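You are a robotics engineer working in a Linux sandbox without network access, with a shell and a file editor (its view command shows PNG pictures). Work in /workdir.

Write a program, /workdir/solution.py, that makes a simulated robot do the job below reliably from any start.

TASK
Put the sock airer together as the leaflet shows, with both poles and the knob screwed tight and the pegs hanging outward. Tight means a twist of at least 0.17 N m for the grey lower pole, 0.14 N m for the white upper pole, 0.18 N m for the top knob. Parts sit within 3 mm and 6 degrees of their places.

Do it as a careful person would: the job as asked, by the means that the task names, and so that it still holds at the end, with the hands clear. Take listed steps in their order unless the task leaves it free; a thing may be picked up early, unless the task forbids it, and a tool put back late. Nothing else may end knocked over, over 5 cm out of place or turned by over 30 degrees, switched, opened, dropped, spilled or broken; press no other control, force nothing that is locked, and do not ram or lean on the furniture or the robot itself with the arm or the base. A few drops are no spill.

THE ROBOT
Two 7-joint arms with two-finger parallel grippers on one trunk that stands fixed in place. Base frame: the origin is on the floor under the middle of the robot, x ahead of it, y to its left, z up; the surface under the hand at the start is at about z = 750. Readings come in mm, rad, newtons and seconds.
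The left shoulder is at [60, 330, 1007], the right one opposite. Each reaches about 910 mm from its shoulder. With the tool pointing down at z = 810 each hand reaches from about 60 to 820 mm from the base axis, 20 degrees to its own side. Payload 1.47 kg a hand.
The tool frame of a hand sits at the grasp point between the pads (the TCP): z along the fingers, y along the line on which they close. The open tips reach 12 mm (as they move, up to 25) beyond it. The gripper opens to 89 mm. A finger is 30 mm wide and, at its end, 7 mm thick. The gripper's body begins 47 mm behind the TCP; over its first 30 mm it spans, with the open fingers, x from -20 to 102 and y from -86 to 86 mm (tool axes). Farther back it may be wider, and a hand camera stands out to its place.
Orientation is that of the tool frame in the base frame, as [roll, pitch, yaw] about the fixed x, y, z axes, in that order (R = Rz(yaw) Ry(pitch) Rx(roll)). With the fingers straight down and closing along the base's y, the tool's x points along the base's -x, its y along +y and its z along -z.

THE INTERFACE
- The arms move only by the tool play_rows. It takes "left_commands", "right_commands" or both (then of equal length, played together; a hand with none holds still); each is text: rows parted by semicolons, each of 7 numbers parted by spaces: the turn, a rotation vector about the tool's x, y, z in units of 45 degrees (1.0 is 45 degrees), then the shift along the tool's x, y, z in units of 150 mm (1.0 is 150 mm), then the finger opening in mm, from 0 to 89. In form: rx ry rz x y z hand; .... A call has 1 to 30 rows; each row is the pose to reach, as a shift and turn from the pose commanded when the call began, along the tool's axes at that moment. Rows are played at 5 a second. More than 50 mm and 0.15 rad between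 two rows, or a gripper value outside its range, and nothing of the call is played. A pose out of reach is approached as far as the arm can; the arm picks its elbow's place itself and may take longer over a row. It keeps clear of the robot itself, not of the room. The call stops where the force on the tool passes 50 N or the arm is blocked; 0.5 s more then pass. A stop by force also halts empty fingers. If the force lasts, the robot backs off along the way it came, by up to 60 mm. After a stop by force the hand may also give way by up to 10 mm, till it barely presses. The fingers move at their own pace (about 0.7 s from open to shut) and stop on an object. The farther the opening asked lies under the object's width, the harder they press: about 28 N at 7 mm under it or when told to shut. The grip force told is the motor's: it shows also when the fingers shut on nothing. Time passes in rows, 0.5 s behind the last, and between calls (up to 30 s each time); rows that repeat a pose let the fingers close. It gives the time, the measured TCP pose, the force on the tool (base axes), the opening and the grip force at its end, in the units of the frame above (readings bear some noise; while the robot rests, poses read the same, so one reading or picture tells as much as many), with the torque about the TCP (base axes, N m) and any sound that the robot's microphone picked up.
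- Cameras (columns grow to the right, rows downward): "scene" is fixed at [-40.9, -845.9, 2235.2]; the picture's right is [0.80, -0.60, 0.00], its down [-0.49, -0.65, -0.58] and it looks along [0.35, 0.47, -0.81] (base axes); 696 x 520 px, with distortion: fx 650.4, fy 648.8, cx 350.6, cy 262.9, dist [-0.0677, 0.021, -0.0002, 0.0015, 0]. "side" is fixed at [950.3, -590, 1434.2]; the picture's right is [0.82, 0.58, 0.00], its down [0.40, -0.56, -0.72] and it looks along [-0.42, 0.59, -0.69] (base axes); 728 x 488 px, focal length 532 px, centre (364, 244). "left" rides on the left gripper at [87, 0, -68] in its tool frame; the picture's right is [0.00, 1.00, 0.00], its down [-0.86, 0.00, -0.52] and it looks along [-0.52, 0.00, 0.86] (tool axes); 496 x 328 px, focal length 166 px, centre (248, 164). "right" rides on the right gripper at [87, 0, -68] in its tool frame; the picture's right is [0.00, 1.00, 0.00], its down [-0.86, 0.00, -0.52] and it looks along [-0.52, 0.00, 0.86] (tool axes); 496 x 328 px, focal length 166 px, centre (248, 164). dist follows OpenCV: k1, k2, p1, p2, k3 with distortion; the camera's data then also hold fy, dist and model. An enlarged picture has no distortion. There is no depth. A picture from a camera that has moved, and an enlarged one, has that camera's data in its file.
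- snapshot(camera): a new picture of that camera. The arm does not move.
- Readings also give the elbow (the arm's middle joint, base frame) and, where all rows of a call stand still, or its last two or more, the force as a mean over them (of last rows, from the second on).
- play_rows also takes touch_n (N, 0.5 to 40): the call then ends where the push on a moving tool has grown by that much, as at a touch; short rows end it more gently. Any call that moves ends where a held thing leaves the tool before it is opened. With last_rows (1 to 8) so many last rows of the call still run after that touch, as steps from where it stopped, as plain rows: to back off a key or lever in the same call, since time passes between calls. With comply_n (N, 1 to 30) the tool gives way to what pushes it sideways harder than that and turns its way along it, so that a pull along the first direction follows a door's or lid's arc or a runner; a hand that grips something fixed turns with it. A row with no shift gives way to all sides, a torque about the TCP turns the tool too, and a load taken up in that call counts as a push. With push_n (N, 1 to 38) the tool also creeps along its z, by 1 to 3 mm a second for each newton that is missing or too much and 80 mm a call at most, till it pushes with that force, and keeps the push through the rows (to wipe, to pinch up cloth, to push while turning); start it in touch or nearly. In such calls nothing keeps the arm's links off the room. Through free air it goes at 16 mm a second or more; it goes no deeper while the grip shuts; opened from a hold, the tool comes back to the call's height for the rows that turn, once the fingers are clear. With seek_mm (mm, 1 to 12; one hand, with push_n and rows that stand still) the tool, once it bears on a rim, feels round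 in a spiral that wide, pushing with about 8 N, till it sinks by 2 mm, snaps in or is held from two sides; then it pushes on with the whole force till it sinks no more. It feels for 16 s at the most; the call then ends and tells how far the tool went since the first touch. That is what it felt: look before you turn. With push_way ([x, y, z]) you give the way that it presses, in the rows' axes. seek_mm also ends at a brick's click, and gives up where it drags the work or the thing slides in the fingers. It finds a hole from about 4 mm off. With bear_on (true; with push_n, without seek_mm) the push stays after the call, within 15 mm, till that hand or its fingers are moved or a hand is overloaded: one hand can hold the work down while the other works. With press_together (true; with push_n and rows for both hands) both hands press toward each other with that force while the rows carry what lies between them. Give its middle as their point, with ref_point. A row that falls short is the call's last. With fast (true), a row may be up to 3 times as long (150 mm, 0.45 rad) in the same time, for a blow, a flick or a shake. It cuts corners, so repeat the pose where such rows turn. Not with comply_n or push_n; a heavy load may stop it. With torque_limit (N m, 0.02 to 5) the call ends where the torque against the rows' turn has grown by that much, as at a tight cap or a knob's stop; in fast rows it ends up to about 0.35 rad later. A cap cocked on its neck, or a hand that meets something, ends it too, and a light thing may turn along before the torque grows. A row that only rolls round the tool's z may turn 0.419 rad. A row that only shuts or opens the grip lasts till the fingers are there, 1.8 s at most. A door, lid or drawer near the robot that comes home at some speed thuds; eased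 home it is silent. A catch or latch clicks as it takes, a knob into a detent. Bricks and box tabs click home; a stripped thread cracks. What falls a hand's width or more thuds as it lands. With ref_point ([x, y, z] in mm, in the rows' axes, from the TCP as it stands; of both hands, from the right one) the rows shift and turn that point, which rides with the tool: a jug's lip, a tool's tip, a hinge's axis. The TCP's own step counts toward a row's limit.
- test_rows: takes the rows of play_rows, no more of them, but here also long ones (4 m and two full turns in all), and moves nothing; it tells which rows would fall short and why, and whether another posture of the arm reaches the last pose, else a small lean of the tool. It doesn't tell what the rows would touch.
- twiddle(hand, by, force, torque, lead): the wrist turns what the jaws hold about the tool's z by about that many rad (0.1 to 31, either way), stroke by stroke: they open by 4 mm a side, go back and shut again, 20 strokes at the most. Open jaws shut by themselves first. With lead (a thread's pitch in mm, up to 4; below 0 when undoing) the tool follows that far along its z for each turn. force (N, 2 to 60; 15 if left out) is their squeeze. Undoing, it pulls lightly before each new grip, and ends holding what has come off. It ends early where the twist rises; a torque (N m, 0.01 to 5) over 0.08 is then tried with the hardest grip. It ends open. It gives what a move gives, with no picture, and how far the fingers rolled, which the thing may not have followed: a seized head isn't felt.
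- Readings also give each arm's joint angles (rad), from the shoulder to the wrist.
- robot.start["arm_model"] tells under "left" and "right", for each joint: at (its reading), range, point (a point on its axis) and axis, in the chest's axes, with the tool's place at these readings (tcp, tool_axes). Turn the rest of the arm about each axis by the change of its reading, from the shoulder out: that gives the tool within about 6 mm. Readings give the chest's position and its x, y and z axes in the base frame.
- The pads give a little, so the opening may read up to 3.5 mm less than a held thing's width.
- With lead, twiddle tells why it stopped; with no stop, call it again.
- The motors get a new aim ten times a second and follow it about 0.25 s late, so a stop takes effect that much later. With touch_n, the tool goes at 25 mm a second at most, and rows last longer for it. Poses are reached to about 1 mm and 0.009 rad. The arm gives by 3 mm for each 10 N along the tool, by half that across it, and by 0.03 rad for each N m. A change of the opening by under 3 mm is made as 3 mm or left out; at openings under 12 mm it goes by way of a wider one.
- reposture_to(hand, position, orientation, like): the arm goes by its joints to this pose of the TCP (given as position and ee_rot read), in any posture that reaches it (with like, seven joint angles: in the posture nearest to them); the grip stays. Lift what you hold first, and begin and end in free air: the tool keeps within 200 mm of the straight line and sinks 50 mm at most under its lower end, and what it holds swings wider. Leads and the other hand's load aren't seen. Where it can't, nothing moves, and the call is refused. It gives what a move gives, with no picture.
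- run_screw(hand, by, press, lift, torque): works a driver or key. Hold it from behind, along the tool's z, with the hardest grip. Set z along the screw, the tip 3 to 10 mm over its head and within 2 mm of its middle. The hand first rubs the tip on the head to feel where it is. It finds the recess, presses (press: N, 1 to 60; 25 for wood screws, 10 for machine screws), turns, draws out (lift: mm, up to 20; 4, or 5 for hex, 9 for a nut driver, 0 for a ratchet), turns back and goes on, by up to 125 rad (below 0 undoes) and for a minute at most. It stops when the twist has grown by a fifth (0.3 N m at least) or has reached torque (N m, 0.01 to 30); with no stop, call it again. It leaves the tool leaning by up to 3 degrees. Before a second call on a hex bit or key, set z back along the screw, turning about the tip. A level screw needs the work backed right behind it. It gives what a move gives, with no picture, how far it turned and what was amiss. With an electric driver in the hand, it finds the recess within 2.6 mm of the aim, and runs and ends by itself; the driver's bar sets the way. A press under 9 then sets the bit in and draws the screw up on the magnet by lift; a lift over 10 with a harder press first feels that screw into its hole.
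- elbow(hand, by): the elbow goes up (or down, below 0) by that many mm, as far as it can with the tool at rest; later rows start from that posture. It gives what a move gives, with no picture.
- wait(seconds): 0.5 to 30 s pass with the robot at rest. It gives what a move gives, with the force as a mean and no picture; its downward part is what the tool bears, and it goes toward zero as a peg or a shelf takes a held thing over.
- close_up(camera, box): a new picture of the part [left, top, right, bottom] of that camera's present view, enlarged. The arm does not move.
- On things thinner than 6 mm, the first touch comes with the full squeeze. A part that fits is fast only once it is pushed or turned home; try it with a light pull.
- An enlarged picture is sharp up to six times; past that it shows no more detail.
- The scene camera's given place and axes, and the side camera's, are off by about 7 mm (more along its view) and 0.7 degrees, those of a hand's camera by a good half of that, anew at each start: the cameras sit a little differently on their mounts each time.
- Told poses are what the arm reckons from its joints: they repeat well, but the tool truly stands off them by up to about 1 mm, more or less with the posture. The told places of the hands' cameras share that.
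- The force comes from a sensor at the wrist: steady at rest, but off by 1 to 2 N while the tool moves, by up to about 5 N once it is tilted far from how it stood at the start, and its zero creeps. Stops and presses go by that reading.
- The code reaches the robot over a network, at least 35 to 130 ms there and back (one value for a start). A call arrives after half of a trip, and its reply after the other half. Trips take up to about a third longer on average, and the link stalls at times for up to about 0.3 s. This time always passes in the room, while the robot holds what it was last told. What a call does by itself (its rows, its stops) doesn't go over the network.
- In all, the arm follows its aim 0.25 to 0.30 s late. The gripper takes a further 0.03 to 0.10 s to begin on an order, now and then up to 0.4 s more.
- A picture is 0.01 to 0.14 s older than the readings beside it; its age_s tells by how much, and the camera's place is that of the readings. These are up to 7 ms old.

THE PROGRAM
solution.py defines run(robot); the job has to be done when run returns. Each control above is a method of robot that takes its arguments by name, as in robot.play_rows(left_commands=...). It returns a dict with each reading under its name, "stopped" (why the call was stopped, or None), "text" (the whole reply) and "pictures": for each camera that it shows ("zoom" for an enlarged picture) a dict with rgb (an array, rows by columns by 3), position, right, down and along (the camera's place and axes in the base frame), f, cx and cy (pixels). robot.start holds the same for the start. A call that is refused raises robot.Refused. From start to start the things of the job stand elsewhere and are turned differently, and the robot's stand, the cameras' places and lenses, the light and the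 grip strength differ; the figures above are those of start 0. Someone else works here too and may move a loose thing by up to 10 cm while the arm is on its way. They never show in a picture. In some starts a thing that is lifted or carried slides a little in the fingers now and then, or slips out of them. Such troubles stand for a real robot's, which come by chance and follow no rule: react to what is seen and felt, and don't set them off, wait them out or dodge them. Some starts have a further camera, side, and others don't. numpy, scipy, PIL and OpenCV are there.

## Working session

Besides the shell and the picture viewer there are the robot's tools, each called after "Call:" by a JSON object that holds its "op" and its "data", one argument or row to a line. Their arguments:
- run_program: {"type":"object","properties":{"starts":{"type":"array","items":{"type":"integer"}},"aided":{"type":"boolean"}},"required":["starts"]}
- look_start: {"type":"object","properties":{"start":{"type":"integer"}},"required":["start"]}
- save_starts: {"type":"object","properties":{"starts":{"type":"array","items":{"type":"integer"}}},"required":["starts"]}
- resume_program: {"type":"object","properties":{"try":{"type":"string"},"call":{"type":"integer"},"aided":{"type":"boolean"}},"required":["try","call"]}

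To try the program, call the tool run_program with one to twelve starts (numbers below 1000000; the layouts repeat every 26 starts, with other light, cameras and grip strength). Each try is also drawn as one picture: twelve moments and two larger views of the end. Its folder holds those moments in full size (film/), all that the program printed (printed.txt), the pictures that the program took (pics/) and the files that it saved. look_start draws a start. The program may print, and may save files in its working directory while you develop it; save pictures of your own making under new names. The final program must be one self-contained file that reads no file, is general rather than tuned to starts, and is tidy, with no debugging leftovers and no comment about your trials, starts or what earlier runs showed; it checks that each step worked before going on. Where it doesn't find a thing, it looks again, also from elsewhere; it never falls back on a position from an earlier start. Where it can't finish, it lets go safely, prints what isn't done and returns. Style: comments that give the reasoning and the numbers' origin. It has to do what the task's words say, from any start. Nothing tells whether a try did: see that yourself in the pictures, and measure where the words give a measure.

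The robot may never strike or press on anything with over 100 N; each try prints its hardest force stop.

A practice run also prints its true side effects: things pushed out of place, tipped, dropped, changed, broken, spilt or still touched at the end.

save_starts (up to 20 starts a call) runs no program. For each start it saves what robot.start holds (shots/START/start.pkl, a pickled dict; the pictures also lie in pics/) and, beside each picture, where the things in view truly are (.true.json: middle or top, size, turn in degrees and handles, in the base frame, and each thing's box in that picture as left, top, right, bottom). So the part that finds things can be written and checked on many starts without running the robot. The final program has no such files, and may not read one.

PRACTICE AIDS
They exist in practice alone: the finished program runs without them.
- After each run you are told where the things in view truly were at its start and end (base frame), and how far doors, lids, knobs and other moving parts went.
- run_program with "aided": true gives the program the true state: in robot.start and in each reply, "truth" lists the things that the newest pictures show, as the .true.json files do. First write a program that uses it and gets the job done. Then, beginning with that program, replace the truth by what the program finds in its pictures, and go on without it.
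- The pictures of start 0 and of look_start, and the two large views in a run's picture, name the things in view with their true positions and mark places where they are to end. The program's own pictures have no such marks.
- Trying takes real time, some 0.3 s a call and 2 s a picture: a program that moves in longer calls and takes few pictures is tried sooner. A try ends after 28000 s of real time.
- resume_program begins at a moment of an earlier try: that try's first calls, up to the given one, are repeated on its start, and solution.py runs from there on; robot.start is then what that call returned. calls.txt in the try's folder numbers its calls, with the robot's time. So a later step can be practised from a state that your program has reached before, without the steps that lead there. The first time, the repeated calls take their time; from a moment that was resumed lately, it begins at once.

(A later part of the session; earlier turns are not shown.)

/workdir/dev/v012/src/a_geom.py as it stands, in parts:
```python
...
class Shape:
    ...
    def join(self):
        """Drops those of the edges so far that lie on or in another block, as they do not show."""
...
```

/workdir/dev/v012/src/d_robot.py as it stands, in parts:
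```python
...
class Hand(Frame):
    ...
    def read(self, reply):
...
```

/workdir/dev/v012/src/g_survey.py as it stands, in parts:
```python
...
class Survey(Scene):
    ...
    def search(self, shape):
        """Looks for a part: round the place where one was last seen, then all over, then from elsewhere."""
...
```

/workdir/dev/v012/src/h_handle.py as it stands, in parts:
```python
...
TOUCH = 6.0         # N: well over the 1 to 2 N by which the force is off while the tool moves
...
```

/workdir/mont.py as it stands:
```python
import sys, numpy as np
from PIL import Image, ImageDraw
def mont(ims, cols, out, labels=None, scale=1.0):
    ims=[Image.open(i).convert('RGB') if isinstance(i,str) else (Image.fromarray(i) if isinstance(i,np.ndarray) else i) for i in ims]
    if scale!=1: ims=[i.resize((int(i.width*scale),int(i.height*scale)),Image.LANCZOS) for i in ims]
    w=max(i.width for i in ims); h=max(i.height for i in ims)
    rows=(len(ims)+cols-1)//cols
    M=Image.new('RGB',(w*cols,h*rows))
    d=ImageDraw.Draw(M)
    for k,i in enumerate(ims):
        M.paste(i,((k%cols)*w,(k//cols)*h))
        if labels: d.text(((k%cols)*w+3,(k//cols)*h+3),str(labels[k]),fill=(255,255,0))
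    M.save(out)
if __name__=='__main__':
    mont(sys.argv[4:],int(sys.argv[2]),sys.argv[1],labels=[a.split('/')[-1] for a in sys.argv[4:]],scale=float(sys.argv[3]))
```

```bash
cd /workdir && cat dev/ed.py && ./ev 012_start30 740 860 | cut -c1-230 | head -70
```

```text
def sub(f,a,b,n=1):
    f='/workdir/'+f if '/' in f else __import__('glob').glob(f'/workdir/src/{f}_*.py')[0]
    s=open(f).read(); assert a in s,(f,a); open(f,'w').write(s.replace(a,b,n))
def func(f,name,new):
    """replace the def/class `name` by new text"""
    import re,glob
    f=glob.glob(f'/workdir/src/{f}_*.py')[0]; s=open(f).read()
    m=re.search(r'^( *)(def|class) %s\b.*\n((\1 +.*\n)|\n(?=\n*\1 +\S))*'%name,s,re.M); assert m,name
    open(f,'w').write(s[:m.start()]+new.lstrip('\n')+s[m.end():])
[377 748 57 p91] proud [0.37 0.55 -0.86] [-0.5 -0.3 0.9]
[382 752 58 p93] airer True T([463.32 -68.83 749.69] [-0. 0. -1.7]) 1 [0.84, 0.53, 0.85, 0.77, 0.89, 0.38, 0.8]
[382 752 58 p93] INSPECT <arm [452.4 -48. 924.5] tilt2.6 yaw118.5 q0.54> 2 T([1.19 -0.23 -0.63] [-0.4 -0.3 0.2]) z 174.8 | true [0.6 -0.5 -3.1] 119.00 6
[387 759 59 p95] airer True T([463.33 -68.81 749.79] [-0. 0. -1.6]) 1 [0.9, 0.66, 0.83, 0.69, 0.86, 0.59, 0.88]
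[387 759 60 p95] INSPECT <arm [452.8 -48.5 926.4] tilt5.5 yaw118.9 q0.95> 4 T([0.53 -0.27 1.2] [-1. 5. 0.2]) z 176.6 | true [0.6 0.1 -0.2] 119.00 6
[387 759 60 p95] === SAVED arm3
[387 759 60 p95] PICK right <arm [598.8 -219.8 778.6] tilt0.9 yaw-89.7 q0.95> w 8 cost 0 True T([598.66 -261.82 800.39] [126.5 127.2 1.1]) 32 | true [1. -0.7 -0.9] -90.00 0
[393 767 61 p96] hover 0.94 [0.66 0.02 0.08] -0.15
[399 776 61 p97] held 0.93 1 T([-0.42 -0.55 -0.04] [-0.2 -0. 0.2])
[399 776 61 p97] FIT right arm [11. -19.05 175.] T([493.94 -125.05 946.8] [92.3 154.4 0.2])
[410 789 62 p100] airer True T([463.67 -68.96 749.75] [-0. 0. -1.1]) 1 [0.38, 0.48, 0.84, 0.79, 0.84, 0.69, 0.86, 0.88]
[410 789 62 p100] lined up 3 0.92 T([-0.07 -0.43 -0.99] [-0.6 0.1 0.2]) base 0.95 T([-0.96 -0.64 0.91] [-2.9 2.3 -0.2]) 749.41
[416 799 62 p100] proud [0.04 0.33 -1.74] [-1.6 -1.2 3.1]
[421 804 64 p102] airer True T([463.59 -69. 749.31] [-0. 0. -1.8]) 13 [0.67, 0.68, 0.83, 0.76, 0.74, 0.28, 0.0, 0.0]
[421 804 64 p102] INSPECT <arm [474.3 -88.1 924.3] tilt4.7 yaw-60.9 q0.60> 2 T([0.32 0.52 -1.42] [-0. -1.8 1.]) z 175.0 | true [1. -1.1 -3.4] -61.00 5
[426 814 67 p104] airer True T([463.54 -68.75 749.93] [-0. 0. -2.4]) 13 [0.73, 0.59, 0.81, 0.76, 0.75, 0.36, 0.73, 0.35]
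[426 814 69 p104] INSPECT <arm [474.8 -88.1 927.] tilt4.6 yaw-61.2 q0.94> 4 T([0.75 0.93 0.66] [1.4 5.5 1.6]) z 177.0 | true [0.7 -0.6 0.3] -61.00 5
[426 814 69 p104] === SAVED arm2
[426 814 69 p104] PICK right <arm [649.3 -219.8 778.] tilt0.9 yaw-90.0 q0.95> w 8 cost 0 True T([649. -261.75 799.99] [126.8 126.8 0.9]) 32 | true [0.7 -0.7 -0.5] -90.00 0
[430 825 69 p105] hover 0.95 [0.36 0.04 0.06] 0.16
[436 834 69 p106] held 0.90 1 T([0.07 0.3 0.36] [-0.2 0. 0.1])
[436 834 69 p106] FIT right arm [-11. -19.05 175.] T([429.2 -122.74 947.] [157.7 86.5 -0.1])
[447 848 73 p109] airer True T([463.11 -69.04 749.69] [-0. 0. -2.]) 13 [0.38, 0.86, 0.46, 0.77, 0.66, 0.23, 0.9, 0.61, 0.9]
[447 848 73 p109] lined up 3 0.93 T([0.11 0.08 -0.74] [0.4 0.3 0.]) base 0.94 T([-0.77 -0.41 0.19] [-1.8 3.2 0.7]) 750.21
[453 861 73 p109] proud [0.17 -0.28 -2.27] [-1.1 -0.6 0.6]
[458 864 74 p111] airer True T([462.36 -69.29 749.45] [-0. 0. -2.3]) 13 [0.0, 0.0, 0.0, 0.49, 0.57, 0.74, 0.26, 0.42, 0.92]
[458 864 74 p111] INSPECT <arm [450.3 -89.7 925.1] tilt3.2 yaw-120.9 q0.61> 2 T([2.1 0.24 -0.82] [2.2 -0.1 0.6]) z 175.7 | true [0.5 0.8 -5.3] -121.00 4
[463 871 78 p113] airer True T([462.52 -68.92 749.52] [-0. 0. -2.6]) 13 [0.86, 0.72, 0.88, 0.78, 0.55, 0.23, 0.28, 0.66, 0.9]
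[463 871 80 p113] INSPECT <arm [450.8 -88.3 925.3] tilt2.3 yaw-120.8 q0.75> 4 T([0.96 0.12 -0.61] [3. 5.2 1.1]) z 175.8 | true [0.1 -0.3 -0.9] -121.00 4
[463 871 80 p113] === SAVED arm1
[463 871 80 p113] PICK right <arm [698.9 -219.9 778.4] tilt0.1 yaw-90.0 q0.93> w 8 cost 0 True T([698.92 -261.88 800.25] [127.2 127.3 0.2]) 32 | true [1. -0.6 -0.8] -90.00 0
[468 883 80 p114] hover 0.95 [0.67 0.06 0.1] 0.01
[474 891 80 p115] held 0.90 1 T([0.44 -0.88 0.11] [0.1 0. 0.2])
[474 891 80 p115] FIT right arm [-22. 0. 175.] T([398.35 -66.31 946.34] [179.9 -4.3 0.1])
[488 914 85 p118] airer True T([461.79 -68.7 749.43] [-0. 0. -2.]) 13 [0.0, 0.0, 0.0, 0.48, 0.56, 0.52, 0.34, 0.57, 0.72, 0.62]
[488 914 85 p118] lined up 3 0.95 T([-0.74 0.07 -0.92] [-0.3 -0.2 -0.1]) base 0.85 T([0.49 -0.17 -0.01] [-0.7 1.5 0.4]) 749.41
[494 927 85 p118] proud [0.04 -0.28 -1.12] [-0.7 -1. 2.8]
[499 931 87 p120] airer True T([461.88 -68.72 749.31] [0. 0. -2.]) 13 [0.14, 0.38, 0.05, 0.39, 0.76, 0.81, 0.24, 0.72, 0.92, 0.74]
[499 931 87 p120] INSPECT <arm [440.6 -68.1 931.1] tilt1.1 yaw178.6 q0.67> 2 T([0.51 0.15 6.18] [-1.3 2.5 0.3]) z 181.7 | true [-0. -0.1 -7.6] 179.00 4
[503 941 92 p122] airer True T([461.95 -68.34 749.93] [0. 0. -1.9]) 13 [0.59, 0.66, 0.61, 0.48, 0.77, 0.46, 0.49, 0.68, 0.72, 0.65]
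[503 941 93 p122] INSPECT <arm [440.3 -67.9 926.2] tilt3.6 yaw178.8 q0.95> 4 T([0.66 0.21 0.74] [-1.2 5. 0.4]) z 176.3 | true [0.3 -0.1 -0.5] 179.00 4
[503 941 93 p122] === SAVED lock1
[503 941 93 p122] PICK left <lock disc [536.2 191.8 758.4] tilt0.6 yaw-0.0 q0.89> w 28 cost 0 True T([535.97 191.63 789.23] [-176.9 31.2 -0.7]) 52 | true [0.8 0.2 -0.4] 87.00 0
[507 952 93 p123] hover 0.90 [0.29 -0.17 -0.41] -0.20
[513 961 93 p124] held 0.92 1 T([-0.02 -0.02 0.11] [0.2 -0. 0.3])
[513 961 93 p124] FIT left lock disc [0. 0. 185.] T([462.31 -68.75 965.77] [-168. 64.4 -0.1])
[521 973 94 p126] refused [116.44 -284.75 1050.37] [2.48 -1.65 -0.01 2.67 -0.63 2.49 -2.01] [1.82 -1.37 -0.01 2.61 -0.27 2.16 -1.32] it found no way there; nothing moved
[529 984 98 p127] airer True T([462.25 -68.38 750.23] [0. 0. -1.7]) 13 [0.58, 0.0, 0.0, 0.67, 0.67, 0.7, 0.37, 0.53, 0.34, 0.64, 0.94]
[529 984 98 p127] lined up 3 0.81 T([0.71 0.11 -0.44] [0.4 1.5 -160.]) base 0.78 T([0.15 -0.13 -0.08] [0. 0.1 -0.]) 750.05
[535 998 98 p127] proud [0.52 -0.08 -0.48] [0.3 -0.9 4.4]
[540 1002 101 p129] airer True T([462.35 -68.63 750.18] [0. 0. -1.7]) 13 [0.67, 0.46, 0.1, 0.7, 0.79, 0.77, 0.29, 0.6, 0.35, 0.95, 0.93]
[540 1002 101 p129] INSPECT <lock disc [462.9 -69.4 936.2] tilt0.0 yaw-22.0 q0.90> 2 T([0.51 -0.39 1.08] [0. -0.1 0.]) z 186.0 | true [0.1 -0.6 -0.2] 65.00 0
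[540 1002 101 p129] === SAVED knob1
[540 1002 102 p129] PICK left <knob [558.6 117.7 758.3] tilt1.2 yaw-0.0 q0.92> w 30.40 cost 0 True T([558.05 117.44 788.07] [-176.7 31.2 -1.6]) 54
[545 1011 102 p130] hover 0.76 [0.54 -0.04 0.24] -0.04
[551 1020 102 p131] held 0.75 1 T([0.09 -0.15 -0.25] [-0. 0.2 0.1])
[551 1020 102 p131] FIT left knob [0. 0. 201.] T([462.4 -68.54 980.87] [168.2 -64. 0.])
[561 1033 108 p134] airer True T([462.32 -68.44 750.43] [0. 0. -1.6]) 13 [0.58, 0.09, 0.0, 0.46, 0.68, 0.86, 0.31, 0.49, 0.36, 0.87, 0.92, 0.5]
[561 1033 110 p134] lined up 3 0.86 T([0.58 0.19 0.16] [1.4 -1.6 -159.7]) base 0.59 T([0.22 -0.17 -0.31] [0. 0.1 -0.]) 750.41
[567 1047 110 p134] proud [0.71 -0.23 7.71] [0.2 0. 1.2]
[572 1050 113 p136] airer True T([462.19 -68.72 750.01] [0. 0. -1.6]) 13 [0.75, 0.58, 0.0, 0.14, 0.8, 0.84, 0.38, 0.77, 0.52, 0.93, 0.95, 0.46]
[572 1050 113 p136] INSPECT <knob [463.9 -69.1 958.8] tilt2.9 yaw-21.4 q0.83> 2 T([1.25 0.37 8.06] [1.8 -2.3 0.]) z 208.8
[572 1050 113 p136] === SAVED knobt
[584 1222 115 p137] airer True T([461.96 -68.33 749.55] [0. 0. -3.2]) 13 [0.77, 0.71, 0.0, 0.0, 0.83, 0.73, 0.14, 0.35, 0.63, 0.78, 0.78, 0.3]
[584 1222 115 p137] INSPECT <knob [462.7 -68.8 950.4] tilt0.2 yaw-23.0 q0.88> 1 T([0.35 -0.02 0.16] [0. 0.1 -0.]) z 200.9
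[584 1222 115 p137] === SAVED peg6
[584 1222 120 p137] PICK right <peg [509.8 -347.9 765.1] tilt85.3 yaw-85.0 q0.81> w 59.20 cost 2.43 False T([523.79 -355.23 784.39] [129.4 -118.8 -3.4]) 83 | true [0.9 -0.4 -0.3] -85.00 86
[588 1234 121 p138] hover 0.85 [0.31 0.16 0.17] -0.09
[592 1240 121 p138] TROUBLE lifting the peg was stopped: stopped in row 3 (right hand): the force on the tool changed by as much as was asked; the commanded pose now lies on the row's line, 
[596 1241 124 p141] held 0.67 3 T([-1.5 -6.28 -6.02] [-45.4 -8.4 42.2])
```

```bash
cd /workdir && sed -n 1,60p src/a_geom.py && cat dev/tools.py | head -80 && cat sv tr ev lg | head -80
```

```text
import contextlib
import functools
import itertools
import math

import cv2
import numpy as np
from scipy.spatial.transform import Rotation

cv2.setNumThreads(1)

# ----------------------------------------------------------------------------------------
# Poses: 4 x 4 matrices, in mm.
# ----------------------------------------------------------------------------------------
DEG = np.pi / 180
X, Y, Z = np.eye(3)


def pose(p=(0, 0, 0), R=None):
    T = np.eye(4)
    T[:3, 3] = p
    if R is not None:
        T[:3, :3] = R
    return T


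def shift(x=0.0, y=0.0, z=0.0):
    return pose((x, y, z))


def turn(vector):
    return pose(R=cv2.Rodrigues(np.asarray(vector, float))[0])


def turn_of(T):
    return Rotation.from_matrix(T[:3, :3]).as_rotvec()


def inv(T):
    return pose(-T[:3, :3].T @ T[:3, 3], T[:3, :3].T)


def apply(T, points):
    return np.asarray(points, float) @ T[:3, :3].T + T[:3, 3]


def norm(v):
    return np.sqrt(np.sum(np.square(v), axis=-1))


def unit(v):
    return np.asarray(v, float) / (norm(v)[..., None] + 1e-12)


def dot(a, b):
    return np.sum(a * b, axis=-1)


def cross(a, b):
    """np.cross without its overhead, which would dominate the inner loops."""
import os; os.environ["OPENBLAS_NUM_THREADS"]="1"
import sys,glob,pickle,time,os,json
sys.path.insert(0,'/workdir')
import mont
for _f in sorted(glob.glob('/workdir/src/[a-y]_*.py')): exec(compile(open(_f).read(),_f,'exec'))
np.set_printoptions(precision=2,suppress=True,linewidth=170)
NOM=pose((86.6,0,-67.5),np.array([[0,1,0],[-.8555,0,-.5178],[-.5178,0,.8555]]).T)
NOM[:3,:3]=Rotation.from_matrix(NOM[:3,:3]).as_matrix()
def told(pic): return pose(pic['position'],Rotation.from_matrix(np.column_stack([pic['right'],pic['down'],pic['along']])).as_matrix())
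def draw(view,bodies,others=(),k=1,crop=False,gamma=.8):
    im=(255*(view.rgb/255)**gamma).astype('uint8')
    im=cv2.resize(im,None,fx=k,fy=k,interpolation=cv2.INTER_CUBIC); allp=[]
    for b in bodies:
        r=find_edges(b,view,.7,[*bodies,*others])
        if r is None: continue
        pts,lever,off,w,outer=r
        for p,o,ww,l in zip((view.project(pts)+.5)*k-.5,off,w,norm(lever)):
            ok=ww>.05 and abs(o)<.8+.3*l
            cv2.circle(im,(int(p[0]*16),int(p[1]*16)),12 if k>1 else 6,(0,255,0) if ok else (255,0,255),-1,cv2.LINE_AA,4); allp.append(p)
    if crop and allp:
        a=np.maximum(0,np.min(allp,0)-15).astype(int); b=(np.max(allp,0)+15).astype(int); im=im[a[1]:b[1],a[0]:b[0]]
    return im
def fit_shape(make,par,groups,iters=6,sig=None,reach0=2.5):
    """groups: list of (bodies, views, free, others). Schur-marginalised GN on shape params"""
    par=dict(par); keys=list(par); p0=np.array([par[k] for k in keys])
    for it in range(iters):
        reach=max(.7,reach0*.65**it)
        H=np.diag([1/(sig or {}).get(k,1.5)**2 for k in keys]); g=-H@(np.array([par[k] for k in keys])-p0); cache={}; res=[]
        for bodies,views,free,others in groups:
            for b in bodies:
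                if hasattr(b,'arg'):
                    if b.arg not in cache: cache[b.arg]=[make(b.arg,**par)]+[make(b.arg,**{**par,k:par[k]+1e-3}) for k in keys]
                    b.shape=cache[b.arg][0]
            for f in free:
                if not hasattr(f,'T00'): f.T00=f.T.copy()
            slots={f:slice(6*i,6*i+6) for i,f in enumerate(free)}; n=6*len(free); m=len(keys)
            prior=np.concatenate([np.repeat(s,6//len(s)) for s in free.values()]+[[]])**-2.
            drift=np.concatenate([np.r_[turn_of(inv(f.T00)@f.T),(inv(f.T00)@f.T)[:3,3]] for f in free]+[[]])
            A=np.diag(np.r_[prior,np.zeros(m)]); bb=np.r_[-prior*drift,np.zeros(m)]
            for body in bodies:
                for view in getattr(body,'views',views):
                    r=find_edges(body,view,reach,others)
                    if r is None: continue
                    pts,lever,off,w,outer=r; pm=norm(lever); res+=list((off/pm)[w>.3])
                    w=w/(1+(off/(.3+.3*reach*pm))**2)**2/((.4*pm)**2+.5)
                    J=np.zeros((len(off),n+m))
                    for frame,W,sign in ((body,body.world,1),(view.station,view.station.T,-1),(view.mount,view.camera,-1),(body.carrier,body.carrier and body.carrier.T,1)):
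                        if frame in slots: J[:,slots[frame]]+=sign*np.hstack([cross(pts-W[:3,3],lever)@W[:3,:3],lever@W[:3,:3]])
                    if hasattr(body,'arg'):
                        eye=apply(inv(body.world),view.eye)
                        for j,sh in enumerate(cache[body.arg][1:]):
                            sh.crosses=lambda e,p,until=1:np.zeros(len(p),bool)
                            P=sh.outline(eye)[0]
                            if len(P)==len(body.shown) and np.median(norm(apply(body.world,P[body.shown])-pts))<.01: J[:,n+j]=np.clip(dot(apply(body.world,P[body.shown])-pts,lever)/1e-3,-5*pm,5*pm)
                    A+=J.T@(J*w[:,None]); bb+=J.T@(w*off)
            Ai=np.linalg.inv(A[:n,:n]) if n else np.zeros((0,0))
            H+=A[n:,n:]-A[n:,:n]@Ai@A[:n,n:]; g+=bb[n:]-A[n:,:n]@Ai@bb[:n]
            bodies[0]._sol=(Ai,A[:n,n:],bb[:n],slots)
        d=np.linalg.solve(H,g)
        for k,v in zip(keys,d): par[k]+=v
        for bodies,*_ in groups:
            Ai,B,b1,slots=bodies[0]._sol; st=Ai@(b1-B@d)
            for f,s in slots.items(): f.T=f.T@pose(st[s][3:])@turn(st[s][:3])
    print('med res %.3f'%np.median(np.abs(res)),', '.join('%s=%.2f(%.2f)'%(k,par[k],s) for k,s in zip(keys,np.sqrt(np.diag(np.linalg.inv(H))))))
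    return par
def load6(s):
    P=pickle.load(open(f'/workdir/runs/006_start{s}/data.pkl','rb')); M={k:Frame(T) for k,T in pickle.load(open('/workdir/dev/mounts6.pkl','rb'))[s].items()}
    st={}; G={}
    for d in P['data']:
        if d['side'] not in G:
            px=d['pic']['rgb'][40:200,100:400].reshape(-1,3).astype(float); px=px[(px.min(1)>.72*px.max(1))&(px.mean(1)>60)]; c=np.median(px/px.mean(1)[:,None],0); G[d['side']]=1/c
        k=(d['side'],tuple(d['p']))
        if k not in st: st[k]=Frame(between(told(d['pic'])@inv(NOM),pose(d['p'],d['R']),.5))
        d['mk']=lambda d=d,k=k:View(d['pic'],st[k],M[d['side']],G[d['side']],[Body(gripper(round(d['w']),False),np.eye(4),st[k])])
    P['G']=G
    return P

import inspect
defs=lambda f:{k:float(v.default) for k,v in inspect.signature(f).parameters.items() if k!='arg'}
SHAPES={s.name:s for s in (FOOT,DISH,HUB,ARM,PEG,RACK,LOWER,UPPER,DISC,KNOB,BOARD,LEAFLET,TROLLEY,LAUNDRY)}
#!/usr/bin/env python
# sv RUN n[:m] ... : views n drawn with the state as of view m (default n+1); n- = raw
exec(open('/workdir/dev/tools.py').read())
V=loadv(sys.argv[1]); ims=[]
for a in sys.argv[2:]:
    raw=a.endswith('-'); n,*m=map(int,a.rstrip('-').split(':')); v=V[n](); B=[] if raw else [b for b in V[min(len(V)-1,m[0] if m else n+1)]().state if b.shape.tint]
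    ims.append(draw(v,B,[v.other],gamma=.7))
mont.mont(ims,min(3,len(ims)) if len(ims)!=4 else 2,'/workdir/pics/a.png',sys.argv[2:])
#!/bin/bash
# tr RUN CALL [B] [A]: events around a trouble
./ev $1 | grep -v "^[^ ]* [^ ]* [^ ]* [^ ]* \(airer True\|LOST\|no grasp\)" | grep -B${3:-4} -A${4:-2} "^.$2 .*TROUBLE" | sed -E 's/^\[([0-9]+) [0-9]+ [0-9]+ (p[0-9]+)\]/\1 \2/' | cut -c1-${W:-170}
#!/bin/bash
# ev RUN [FROM] [TO]: the log without the calls
f=/workdir/runs/$1/log.txt; [ -f $f ] || f=/tmp/mock_$1/log.txt
sed -n "/${2:-.}/,/${3:-zzzz}/p" $f | grep -v '   \. [lr] ' | sed -E "s/ +/ /g; s/\[ /[/g; s/ \]/]/g" | cut -c1-${W:-190}
#!/bin/bash
# lg RUN FROM TO : log lines between patterns, compact
f=/workdir/runs/$1/log.txt; [ -f $f ] || f=/tmp/mock_$1/log.txt
sed -n "/$2/,/$3/p" $f | sed -E "s/ q \[[^]]*\]//; s/(left|right) joints allow a turn about the tool's z of: \[[^]]*\]//; s/ +/ /g; s/\[ /[/g; s/ \]/]/g; s/^\[([0-9]+) [0-9]+ [0-9]+ (p[0-9]+)\]/\1 \2/" | cut -c1-${W:-220}
```

```bash
cd /workdir && cat > rng <<'EOF'
#!/bin/bash
# rng RUN FROMCALL TOCALL [all]: log lines by call number
f=/workdir/runs/$1/log.txt; [ -f $f ] || f=/tmp/mock_$1/log.txt
awk -v a=$2 -v b=$3 '{ if (match($0,/^\[[0-9]+ /)) n=substr($0,2,RLENGTH-2)+0; if (n>=a && n<=b) print }' $f | { [ -n "$4" ] && cat || grep -v '   \. [lr] '; } | sed -E "s/ q \[[^]]*\]//; s/(left|right) joints allow a turn about the tool's z of: \[[^]]*\]//; s/ +/ /g; s/\[ /[/g; s/ \]/]/g; s/^\[([0-9]+) [0-9]+ [0-9]+ (p[0-9]+)\]/\1 \2/; s/the force on the tool changed by as much as was asked.*/TOUCH/" | cut -c1-${W:-190} | head -${N:-60}
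EOF
chmod +x rng; ./rng 012_start30 745 800 | grep -v "airer True"; ./rng 012_start30 797 846 all
```

```text
746 p173 hover 0.88 [-0.08 -0.09 0.07] 0.04
752 p174 held 0.84 1 T([0.26 -0.01 0.02] [0.2 0.1 -0.3])
752 p174 FIT right peg [-120. 0. 185.] T([306.65 -61.71 907.53] [3. 112.4 -1.7])
764 p177 lined up 3 0.86 T([0.07 0.06 -0.57] [0.1 -0.2 0.3]) base 0.96 T([-0.18 -0.14 -0.5] [0.3 -0. 0.]) 750.48
770 p177 proud [-0.12 0.42 -1.24] [-0.9 -0.1 4.9]
775 p179 INSPECT <peg [343.4 -61.7 935.5] tilt5.1 yaw178.1 q0.89> 2 T([-0.35 -0.82 0.29] [-0.3 5.1 1.]) z 184.9 | true [0.2 -0.5 -0.2] 177.00 5
775 p179 === SAVED peg3
775 p179 no grasp <peg [631.3 -375.1 765.7] tilt86.6 yaw113.5 q0.87> 470 0
775 p179 PICK right <peg [713.6 -408.4 762.9] tilt56.4 yaw23.2 q0.77> w 9.90 cost 1.01 True T([746.21 -394.57 786.83] [-173.6 -35.1 -17.4]) 24 | true [2.4 -0. 0.2] 23.00 56
783 p180 hover 0.82 [0.87 -0.41 0.24] 0.11
789 p181 held 0.83 1 T([0.26 -0.06 -0.25] [-0.2 0. -0.])
789 p181 FIT right peg [-60. 103.92 185.] T([389.94 73.39 919.87] [72.4 118.4 -29.9])
798 p182 . l repo [350. 530.4 1109.9] e [0.1 0.6 0.1] F [0.2 -0.5 0.4] M [0.07 0.03 0.] w 30.40 0.00
799 p182 . l repo [433.1 361.7 1051.7] e [0.2 -0.8 -0.4] F [0. -0.4 1.4] M [0.13 0.04 0.04] w 30.40 0.00
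800 p182 . l repo [467.7 209.4 1036.2] e [-0.3 -0.5 -0.4] F [0. -0.4 1.] M [0.1 0.05 0.04] w 30.40 0.10
802 p184 airer True T([463.29 -67.98 750.75] [0. 0. -3.2]) 13 [0.0, 0.0, 0.0, 0.75, 0.78, 0.75, 0.84, 0.64, 0.0, 0.54, 0.65, 0.61, 0.66]
802 p184 lined up 3 0.83 T([0.06 0.24 -0.67] [-0. 0.5 -0.3]) base 0.60 T([0.03 -0.06 -0.17] [-0. -0.4 -0.2]) 750.77
803 p184 . r play {'touch_n': 6.0} [392.2 75.2 939.8] e [0.1 -0.6 0.6] F [-0.9 0.5 0.4] M [-0.02 -0.12 0.04] w 12.40 27.80
804 p184 . r play {'touch_n': 6.0} [391.9 75.7 938.2] e [-0.3 -0.3 -0.6] F [-0.7 0.2 0.] M [-0.02 -0.12 0.04] w 12.40 27.90
805 p184 . r play {'touch_n': 6.0} [392.3 75. 940.2] e [-0.2 -0.7 0.2] F [-0.4 0.3 0.1] M [-0.01 -0.08 0.] w 12.40 27.90
806 p184 . r play {'touch_n': 6.0} [392.2 76.2 939.6] e [-0.2 0. 0.5] F [-0.2 0.1 -0.2] M [-0.02 -0.08 0.] w 12.40 28.10
807 p184 . r play {'touch_n': 3} [392.2 76.1 934.] e [-0.2 -0.1 0.9] F [-0.7 -0.3 2.2] M [-0.03 -0.14 0.05] w 12.40 27.80
808 p184 . r play {'touch_n': 4} [393.3 75.8 931.2] e [0. 0. 0.] F [-0.4 0.2 0.9] M [-0.03 -0.1 0.01] w 12.40 27.80 stopped in row 5 (right hand): TOUCH
808 p184 proud [1.09 0.38 9.84] [-0.4 0.2 0.9]
809 p184 . r play [393. 75.8 939.4] e [-0.3 0. 0.] F [-0.8 0. -0.4] M [-0.02 -0.15 0.06] w 12.40 27.70
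810 p184 . r play {'touch_n': 3} [393. 75.7 933.4] e [-0.3 -0.1 0.] F [-0.7 0.1 0.1] M [0. -0.13 0.05] w 12.40 27.80
811 p184 . r play {'touch_n': 4} [392.6 76.4 929.7] e [0. 0. 0.] F [-0.7 0.5 0.5] M [-0.02 -0.12 0.03] w 12.40 28.00 stopped in row 5 (right hand): TOUCH
811 p184 proud [0.39 0.98 8.34] [-0.7 0.5 0.5]
812 p184 . r play [393. 75.6 939.6] e [0.4 -0.8 0.2] F [-0.8 0.2 0.1] M [0. -0.13 0.04] w 12.40 27.90
813 p184 . r play {'touch_n': 6.0} [391.7 76.2 939.6] e [-0.1 -0.9 0.5] F [-0.7 -0.1 0.] M [0.02 -0.12 0.06] w 12.40 28.10
814 p184 . r play {'touch_n': 6.0} [392.6 76.5 939.3] e [0.3 -0.7 0.4] F [-0.8 0.4 0.] M [-0.04 -0.15 0.05] w 12.40 28.20
815 p184 . r play {'touch_n': 6.0} [391.4 76.4 939.4] e [-0.5 -0.7 0.5] F [-0.8 -0.2 0.] M [0.03 -0.14 0.07] w 12.40 28.00
816 p184 . r play {'touch_n': 6.0} [392.3 76.6 939.5] e [-0.5 -0.4 0.6] F [-0.9 0. 0.2] M [0.04 -0.13 0.07] w 12.40 27.90
817 p184 . r play {'touch_n': 3} [392.3 76.7 932.9] e [-0.5 -0.3 -0.] F [-1.2 0.2 0.1] M [0. -0.17 0.09] w 12.40 27.70
818 p184 . r play {'touch_n': 4} [392.7 76.8 927.6] e [0. 0. 0.] F [-0.4 0.3 0.6] M [-0.02 -0.09 0.01] w 12.40 27.50 stopped in row 6 (right hand): TOUCH
818 p184 proud [0.49 1.38 6.24] [-0.4 0.3 0.6]
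819 p184 . r play [392.7 76.5 939.7] e [0. -0.3 0.3] F [-1. 0.2 0.1] M [-0.01 -0.14 0.08] w 12.40 27.20
820 p184 . r play {'touch_n': 6.0} [391.5 75.7 939.7] e [0.1 -0.5 0.7] F [-1. 0.2 -0.3] M [-0.05 -0.16 0.06] w 12.40 28.10
821 p184 . r play {'touch_n': 6.0} [391.5 75.7 939.8] e [0.1 -0.6 1.1] F [-0.6 0.1 -0.4] M [-0.04 -0.14 0.04] w 12.40 27.50
822 p184 . r play {'touch_n': 6.0} [391.1 76.6 938.4] e [-0.2 0.1 0.2] F [-0.6 0.2 0.] M [-0.01 -0.11 0.04] w 12.40 28.10
823 p184 . r play {'touch_n': 6.0} [391.6 75.9 939.6] e [-0. 0.1 0.4] F [-0.8 0.2 0.1] M [-0.01 -0.13 0.04] w 12.40 27.60
824 p184 . r play {'touch_n': 3} [391.5 75.9 933.6] e [-0.1 0.1 0.4] F [-0.7 0.1 0.] M [0. -0.13 0.06] w 12.40 28.20
825 p184 . r play {'touch_n': 4} [392.1 76.1 925.8] e [0. 0. 0.] F [-0.7 0.4 0.6] M [-0.03 -0.12 0.03] w 12.40 27.80 stopped in row 7 (right hand): TOUCH
825 p184 proud [-0.11 0.68 4.44] [-0.7 0.4 0.6]
826 p184 . r play [391.7 75.6 939.9] e [-0.4 -0.5 0.5] F [-0.8 0.2 -0.2] M [-0.03 -0.13 0.05] w 12.40 28.10
827 p184 . r play {'touch_n': 6.0} [390.8 75. 938.7] e [-1. -0.5 -0.1] F [-0.8 0.1 0.] M [0. -0.11 0.04] w 12.40 28.30
828 p184 . r play {'touch_n': 6.0} [392.1 74.6 940.] e [-0.4 -0.8 0.5] F [-0.6 0.4 0.1] M [-0.01 -0.1 0.02] w 12.40 27.60
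829 p184 . r play {'touch_n': 6.0} [391.1 75.5 938.6] e [-0.7 -0.3 -0.2] F [-0.8 0. 0.1] M [0.01 -0.12 0.06] w 12.40 27.20
830 p184 . r play {'touch_n': 6.0} [391.3 74.4 939.9] e [-0.8 -0.9 0.3] F [-0.9 0.2 0.2] M [0.01 -0.13 0.06] w 12.40 27.90
831 p184 . r play {'touch_n': 3} [391.4 74.4 934.6] e [-0.7 -0.9 1.] F [-0.6 -0.2 -0.2] M [0.02 -0.12 0.05] w 12.40 27.90
832 p184 . r play {'touch_n': 4} [392. 75.5 924.5] e [0. 0. 0.] F [-1.5 0.1 0.7] M [0.03 -0.19 0.14] w 12.40 27.80 stopped in row 8 (right hand): TOUCH
832 p184 proud [-0.21 0.08 3.14] [-1.5 0.1 0.7]
833 p184 . r play [392.1 75.4 939.6] e [0.1 -0.1 0.2] F [-0.8 0.5 0.] M [0.04 -0.1 0.04] w 12.40 28.30
834 p184 . r play {'touch_n': 6.0} [391.3 74.3 939.5] e [-0.8 -0.3 0.4] F [-1.2 1.2 -0.1] M [0.03 -0.11 0.04] w 12.40 27.20
835 p184 . r play {'touch_n': 6.0} [392.3 74.4 938.6] e [-0.7 -0.4 -0.4] F [-1.4 1.3 -0.4] M [0.03 -0.13 0.06] w 12.40 27.90
836 p184 . r play {'touch_n': 6.0} [392.4 74.3 939.6] e [-0.5 -0.7 -0.1] F [-1. 0.5 -0.2] M [0.03 -0.13 0.04] w 12.40 28.00
837 p184 . r play {'touch_n': 6.0} [392.3 74.6 939.5] e [-0.5 -0.6 -0.] F [-0.9 0.7 -0.1] M [0.02 -0.1 0.04] w 12.40 28.10
838 p184 . r play {'touch_n': 3} [392.5 74.3 933.1] e [-0.3 -0.9 -0.4] F [-0.9 0. 0.] M [0.01 -0.14 0.07] w 12.40 27.90
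839 p184 . r play {'touch_n': 4} [392.6 74.6 922.8] e [0. 0. 0.] F [-0.9 0.6 0.] M [-0.04 -0.14 0.06] w 12.40 27.50 stopped in row 8 (right hand): TOUCH
839 p184 proud [0.39 -0.82 1.44] [-0.9 0.6 0.]
840 p184 . r play [392.6 74.5 922.9] e [0. -0.1 0.1] F [-0.8 0.4 0.] M [-0.04 -0.13 0.05] w 20.40 0.00 heard: thud
841 p184 . r play [392.6 74.5 922.9] e [0. 0. 0.] F [-0.8 0.5 0.] M [-0.05 -0.13 0.04] w 35.60 0.00
842 p184 . r play [377.9 102.8 954.8] e [-0.5 0.3 -0.4] F [-0.7 0.4 0.5] M [0.03 -0.11 0.04] w 35.60 0.20
844 p186 airer True T([463.66 -68.65 750.58] [0. 0. -2.8]) 1 [0.0, 0.58, 0.69, 0.88, 0.86, 0.0, 0.84, 0.81, 0.0, 0.92, 0.9, 0.77, 0.63]
844 p186 INSPECT <peg [408.8 37.3 934.9] tilt4.2 yaw114.8 q0.48> 2 T([-0.58 0.75 -1.2] [-1.6 -3.5 -2.3]) z 184.3 | true [-68.5 -107.2 -0.7] 177.00 5
845 p186 . r repo [361.6 76.1 1023.1] e [0.1 -0.2 0.6] F [-0.2 0.9 0.8] M [-0.11 -0.02 -0.04] w 35.60 0.20
846 p186 . r repo [329.8 12.5 1078.2] e [-0.4 -0.4 -0.3] F [-0.7 0. 0.3] M [-0.01 -0.07 -0.01] w 35.60 0.00
```

```bash
cd /workdir && cat > dev/pegstat.py <<'EOF'
import re,sys,glob
for f in sorted(glob.glob(f'/workdir/runs/{sys.argv[1]}_start*/log.txt')):
    L=open(f).read().split('\n'); out=[]
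    for i,l in enumerate(L):
        if 'FIT' in l and ' peg ' in l:
            side=l.split('FIT ')[1][0]
            j=max(k for k in range(i) if 'PICK' in L[k] or 'PASS' in L[k])
            pw=re.search(r' w ([\d.]+)',L[j]).group(1); cost=re.search(r'cost ([\d.]+)',L[j])
            e=next((k for k in range(i+1,len(L)) if 'INSPECT' in L[k] or 'TROUBLE' in L[k]),len(L)-1)
            w=[re.search(r' w +([\d.]+)',x).group(1) for x in L[i:e] if f'. {side} ' in x][0]
            pr=[float(re.sub(r'[\[\]]',' ',x.split('proud')[1]).split()[2]) for x in L[i:e] if 'proud' in x]
            out.append(f"{L[i].split()[0][1:]}{side}{'P' if 'PASS' in L[j] else ''} {pw[:4]}/{w[:4]} {pr}")
    print(f.split('/')[-2][-2:],' | '.join(out))
EOF
python dev/pegstat.py 012; python dev/pegstat.py 011 | cut -c1-330; ./sv 012_start30 180 181 182 183
```

```text
26 616lP 13/13.2 [-0.56] | 656r 9.90/12.0 [-1.63] | 721rP 13/13.2 [-0.2] | 770lP 13/12.8 [-0.78] | 823lP 13/13.2 [-1.17] | 885lP 28.4/28.3 [-0.56]
27 649lP 13/12.8 [-1.04] | 702lP 13/12.8 [-0.51] | 750lP 9.90/11.5 [-1.36] | 781r 28.4/28.8 [-1.22] | 832lP 13/12.8 [-0.05] | 881lP 13/12.8 [-1.78]
28 
29 583lP 13/12.9 [-0.74] | 636lP 13/13.3 [-1.36] | 666r 28.4/28.6 [-1.42] | 699r 9.90/11.6 [-0.33] | 754lP 13/12.9 [-1.69] | 829rP 13/12.9 [-0.41]
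30 646rP 13/13.2 [0.39] | 719rP 13/12.8 [-1.23] | 752r 9.90/11.6 [-1.24] | 789r 9.90/12.4 [9.84, 8.34, 6.24, 4.44, 3.14, 1.44] | 877lP 13/13.2 [-0.96] | 940lP 13/12.8 [-1.22] | 1030rP 13/12.8 [-0.15]
31 
32 640rP 13/12.9 [0.28] | 695lP 28.4/28.5 [-1.24] | 763rP 13/12.9 [-0.74] | 799r 9.90/11.1 [-1.7] | 859lP 13/13.2 [-1.13] | 950lP 13/12.9 [-0.56]
33 
34 620rP 13/12.8 [-0.64] | 677lP 28.4/28.4 [-0.93] | 711r 9.90/12.3 [-0.84] | 758lP 13/13.2 [-0.37] | 806lP 13/13.2 [0.14] | 888rP 13/13.2 [-1.35]
35 598r 28.4/28.8 [-0.73] | 652lP 13/13.3 [-1.28] | 714lP 13/13.0 [-1.08] | 779lP 13/13.0 [-1.63] | 840lP 13/13.3 [-1.21] | 939rP 13/13.0 [-0.18]
36 
37 616rP 13/13.3 [-1.4] | 647r 28.4/28.3 [-0.18] | 678r 9.90/12.0 [-1.8] | 711r 9.90/12.0 [-2.59] | 787lP 13/13.3 [-0.58] | 846rP 13/12.7 [-0.71]
t4 593lP 13/13.1 [17.92, -1.57] | 622lP 13/12.8 [15.61, -0.36] | 657r 9.90/11.2 [] | 682r 9.90/11.2 [] | 694r 9.90/11.2 [] | 705r 9.90/11.2 [] | 716r 9.90/11.2 [] | 727r 9.90/11.2 []
```

View /workdir/pics/a.png

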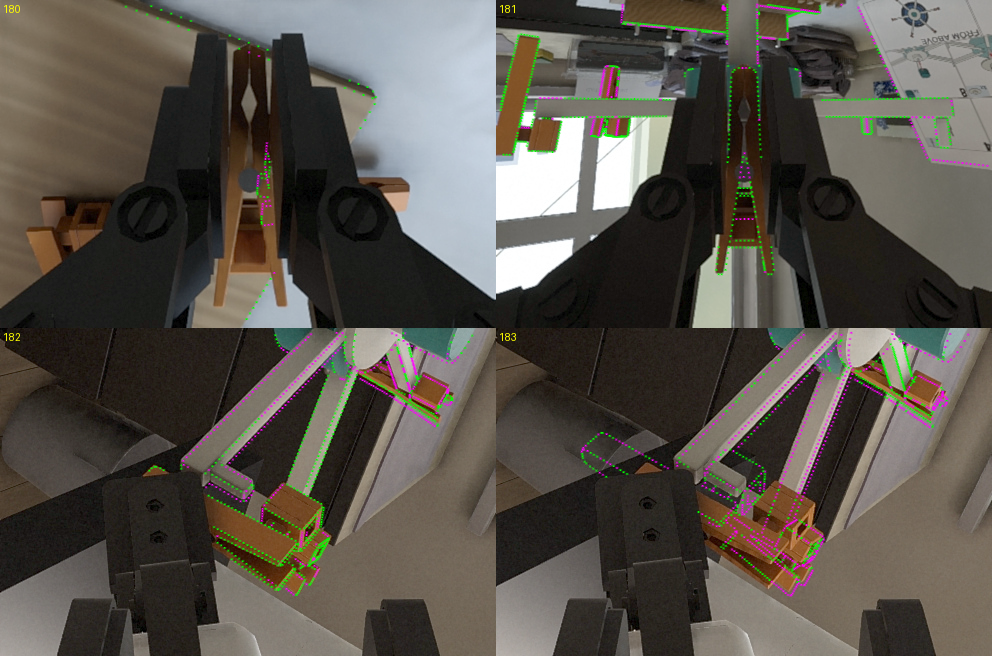

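```bash
cd /workdir && sed -n 80,140p dev/tools.py; cat dev/debug.py | head -70; for s in 26 27 29 30 32 34 35 37; do grep -A40 "FIT .* peg" runs/012_start$s/log.txt | grep "lined up" | sed -E 's/.*lined up ([0-9]) ([0-9.]+).*base ([0-9.]+).*/\1:\2:\3/' | tr '\n' ' '; echo; done
```

```text
SHAPES={s.name:s for s in (FOOT,DISH,HUB,ARM,PEG,RACK,LOWER,UPPER,DISC,KNOB,BOARD,LEAFLET,TROLLEY,LAUNDRY)}
def loadv(run):
    out=[]; st={}; M={}
    with open((run if run[0]=='/' else f'/workdir/runs/{run}')+'/views.pkl','rb') as f:
        while True:
            try: d=pickle.load(f)
            except Exception: break
            def mk(d=d):
                s=st.setdefault((d['sid'],d['station'][:3,3].round(-1).tobytes()),Frame(d['station'])); v=View({**d['pic'],'rgb':cv2.imdecode(d['jpg'],1)},s,M.setdefault((d['side'],d['mount'].tobytes()),Frame(d['mount'])),d['gains'],[Body(gripper(round(d['w']),False),np.eye(4),s)])
                v.state=[Body(SHAPES[n],T) for n,T,q in d['state'] if n in SHAPES]; v.other=Body(gripper(round(d['other'][1])),d['other'][0]); v.d=d; return v
            out.append(mk)
    return out
import sys, time, pickle, os
np.set_printoptions(precision=2, suppress=True, linewidth=200)
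_LOG = open('log.txt', 'w', buffering=1); _T0 = time.time(); _CLOCK = [0, 0]; _KEPT = []
def _fmt(a):
    if isinstance(a, (float, np.floating)): return '%.2f' % a
    if isinstance(a, np.ndarray) and a.shape == (4, 4): return 'T(%s %s)' % (a[:3, 3], (turn_of(a) / DEG).round(1))
    if isinstance(a, Body): return '<%s %s tilt%.1f yaw%.1f q%.2f>' % (a.shape.name, a.world[:3, 3].round(1), angle(a.world[:3, 2], Z) / DEG, heading(a.world) / DEG, a.quality)
    return str(a)
def note(*a): print('[%d %.0f %.0f p%d]' % (_CLOCK[1], _CLOCK[0], time.process_time(), len(_KEPT)), *map(_fmt, a), file=_LOG)
def trace(hand, control, arguments, reply):
    _CLOCK[0] = reply['clock']; _CLOCK[1] += 1
    text = [l for l in reply['text'].split('\n') if l.strip() and not l.startswith(('left_', 'right_', 'chest', 'clock', 'truth', 'hardest', 'stops so')) and 'joints allow' not in l]
    text = [l.split('; the commanded')[0] for l in text]
    opts = {k: v for k, v in arguments.items() if k not in ('hand', 'position', 'orientation', 'like', 'left_commands', 'right_commands')}
    note('   .', hand.side[0], control[:4], opts or '', hand.T[:3, 3], 'e', (hand.T - hand.aim)[:3, 3].round(1), 'F', hand.force, 'M', hand.torque, 'w', hand.width, reply[hand.side + '_grip_force'], 'q', hand.q.round(1), *text)
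def keep(hand, picture, view):
    _CLOCK[1] += 1; view.number = len(_KEPT)
    _KEPT.append(1)
    S = globals().get('_SCENE')
    state = [(b.shape.name, b.world, b.quality) for b in (S.bodies + [h.held for h in S.hands if h.held])] if S else []
    with open('views.pkl', 'ab') as f:
        pickle.dump(dict(side=hand.side, jpg=cv2.imencode('.jpg', picture['rgb'], [cv2.IMWRITE_JPEG_QUALITY, 97, cv2.IMWRITE_JPEG_SAMPLING_FACTOR, cv2.IMWRITE_JPEG_SAMPLING_FACTOR_444])[1], pic={k: v for k, v in picture.items() if k != 'rgb'}, station=view.station.T, sid=id(view.station),
                         mount=hand.mount.T, gains=hand.gains, w=hand.width, other=(hand.other.T, hand.other.width), state=state, call=_CLOCK[1]), f)
SH={s.name:s for s in (FOOT,DISH,HUB,ARM,PEG,RACK,LOWER,UPPER,DISC,KNOB,BOARD,LEAFLET,TROLLEY,LAUNDRY)}
def checkpoint(S,tag):
    B=lambda L:[(b.shape.name,b.T,b.quality) for b in L]
    pickle.dump(dict(fix=B(S.fixtures),loose=B(S.loose),fitted=B(S.fitted),seats=[S.seats[b] for b in S.fitted],airer=S.airer.T,hands=[(h.mount.T,h.gains,h.opening) for h in S.hands],call=_CLOCK[1],clock=_CLOCK[0],at=[h.T for h in S.hands]),open(f'state_{tag}.pkl','wb')); note('=== SAVED',tag)
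def restore(S,robot):
    import glob
    for path in sorted(glob.glob('/workdir/runs/*/state_*.pkl'))[::-1]:
        d=pickle.load(open(path,'rb'))
        if 'at' in d and all(apart(h.T,T)[0]<1.5 for h,T in zip(S.hands,d['at'])) and abs(d['clock']-robot.start['clock'])<40: break
    else: raise Exception('no state')
    set_state(S,d); note('RESTORED',path); return path
def set_state(S,d):
    def B(L,c=None):
        out=[Body(SH[n],T,c) for n,T,q in L]
        for b,l in zip(out,L): b.quality=l[2]
        return out
    S.fixtures,S.loose,S.fitted,S.airer.T=B(d['fix']),B(d['loose']),B(d['fitted'],S.airer),d['airer']; _CLOCK[1]=d['call']; S.board,S.rack=S.fixtures[1:3]
    for b,T in zip(S.fitted,d['seats']): S.seats[b]=min([np.eye(4)]+[s for st in STEPS if st.shape is b.shape for s in st.seats],key=lambda s:apart(s,T)[0])
    for h,(m,g,o) in zip(S.hands,d['hands']): h.mount.T,h.gains,h.opening=m,g,o
3:0.88:0.94 3:0.90:0.95 3:0.86:0.94 3:0.92:0.92 3:0.91:0.91 3:0.95:0.96 
3:0.90:0.94 3:0.81:0.93 3:0.93:0.93 3:0.94:0.97 3:0.91:0.96 3:0.90:0.93 3:0.89:0.96 
3:0.87:0.93 3:0.91:0.96 1:0.90:0.92 3:0.91:0.93 3:0.92:0.87 3:0.87:0.88 
3:0.93:0.96 3:0.91:0.94 3:0.86:0.96 3:0.83:0.60 3:0.93:0.89 3:0.91:0.96 3:0.94:0.90 
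3:0.84:0.92 3:0.93:0.95 3:0.87:0.92 3:0.88:0.96 3:0.85:0.95 5:0.89:0.86 
3:0.91:0.90 3:0.90:0.93 3:0.92:0.95 3:0.94:0.93 3:0.86:0.91 3:0.91:0.88 
3:0.93:0.95 3:0.85:0.86 3:0.90:0.88 3:0.88:0.92 3:0.89:0.87 3:0.90:0.88 
3:0.90:0.89 3:0.92:0.95 3:0.88:0.97 3:0.86:0.95 3:0.88:0.91 3:0.89:0.89 
```

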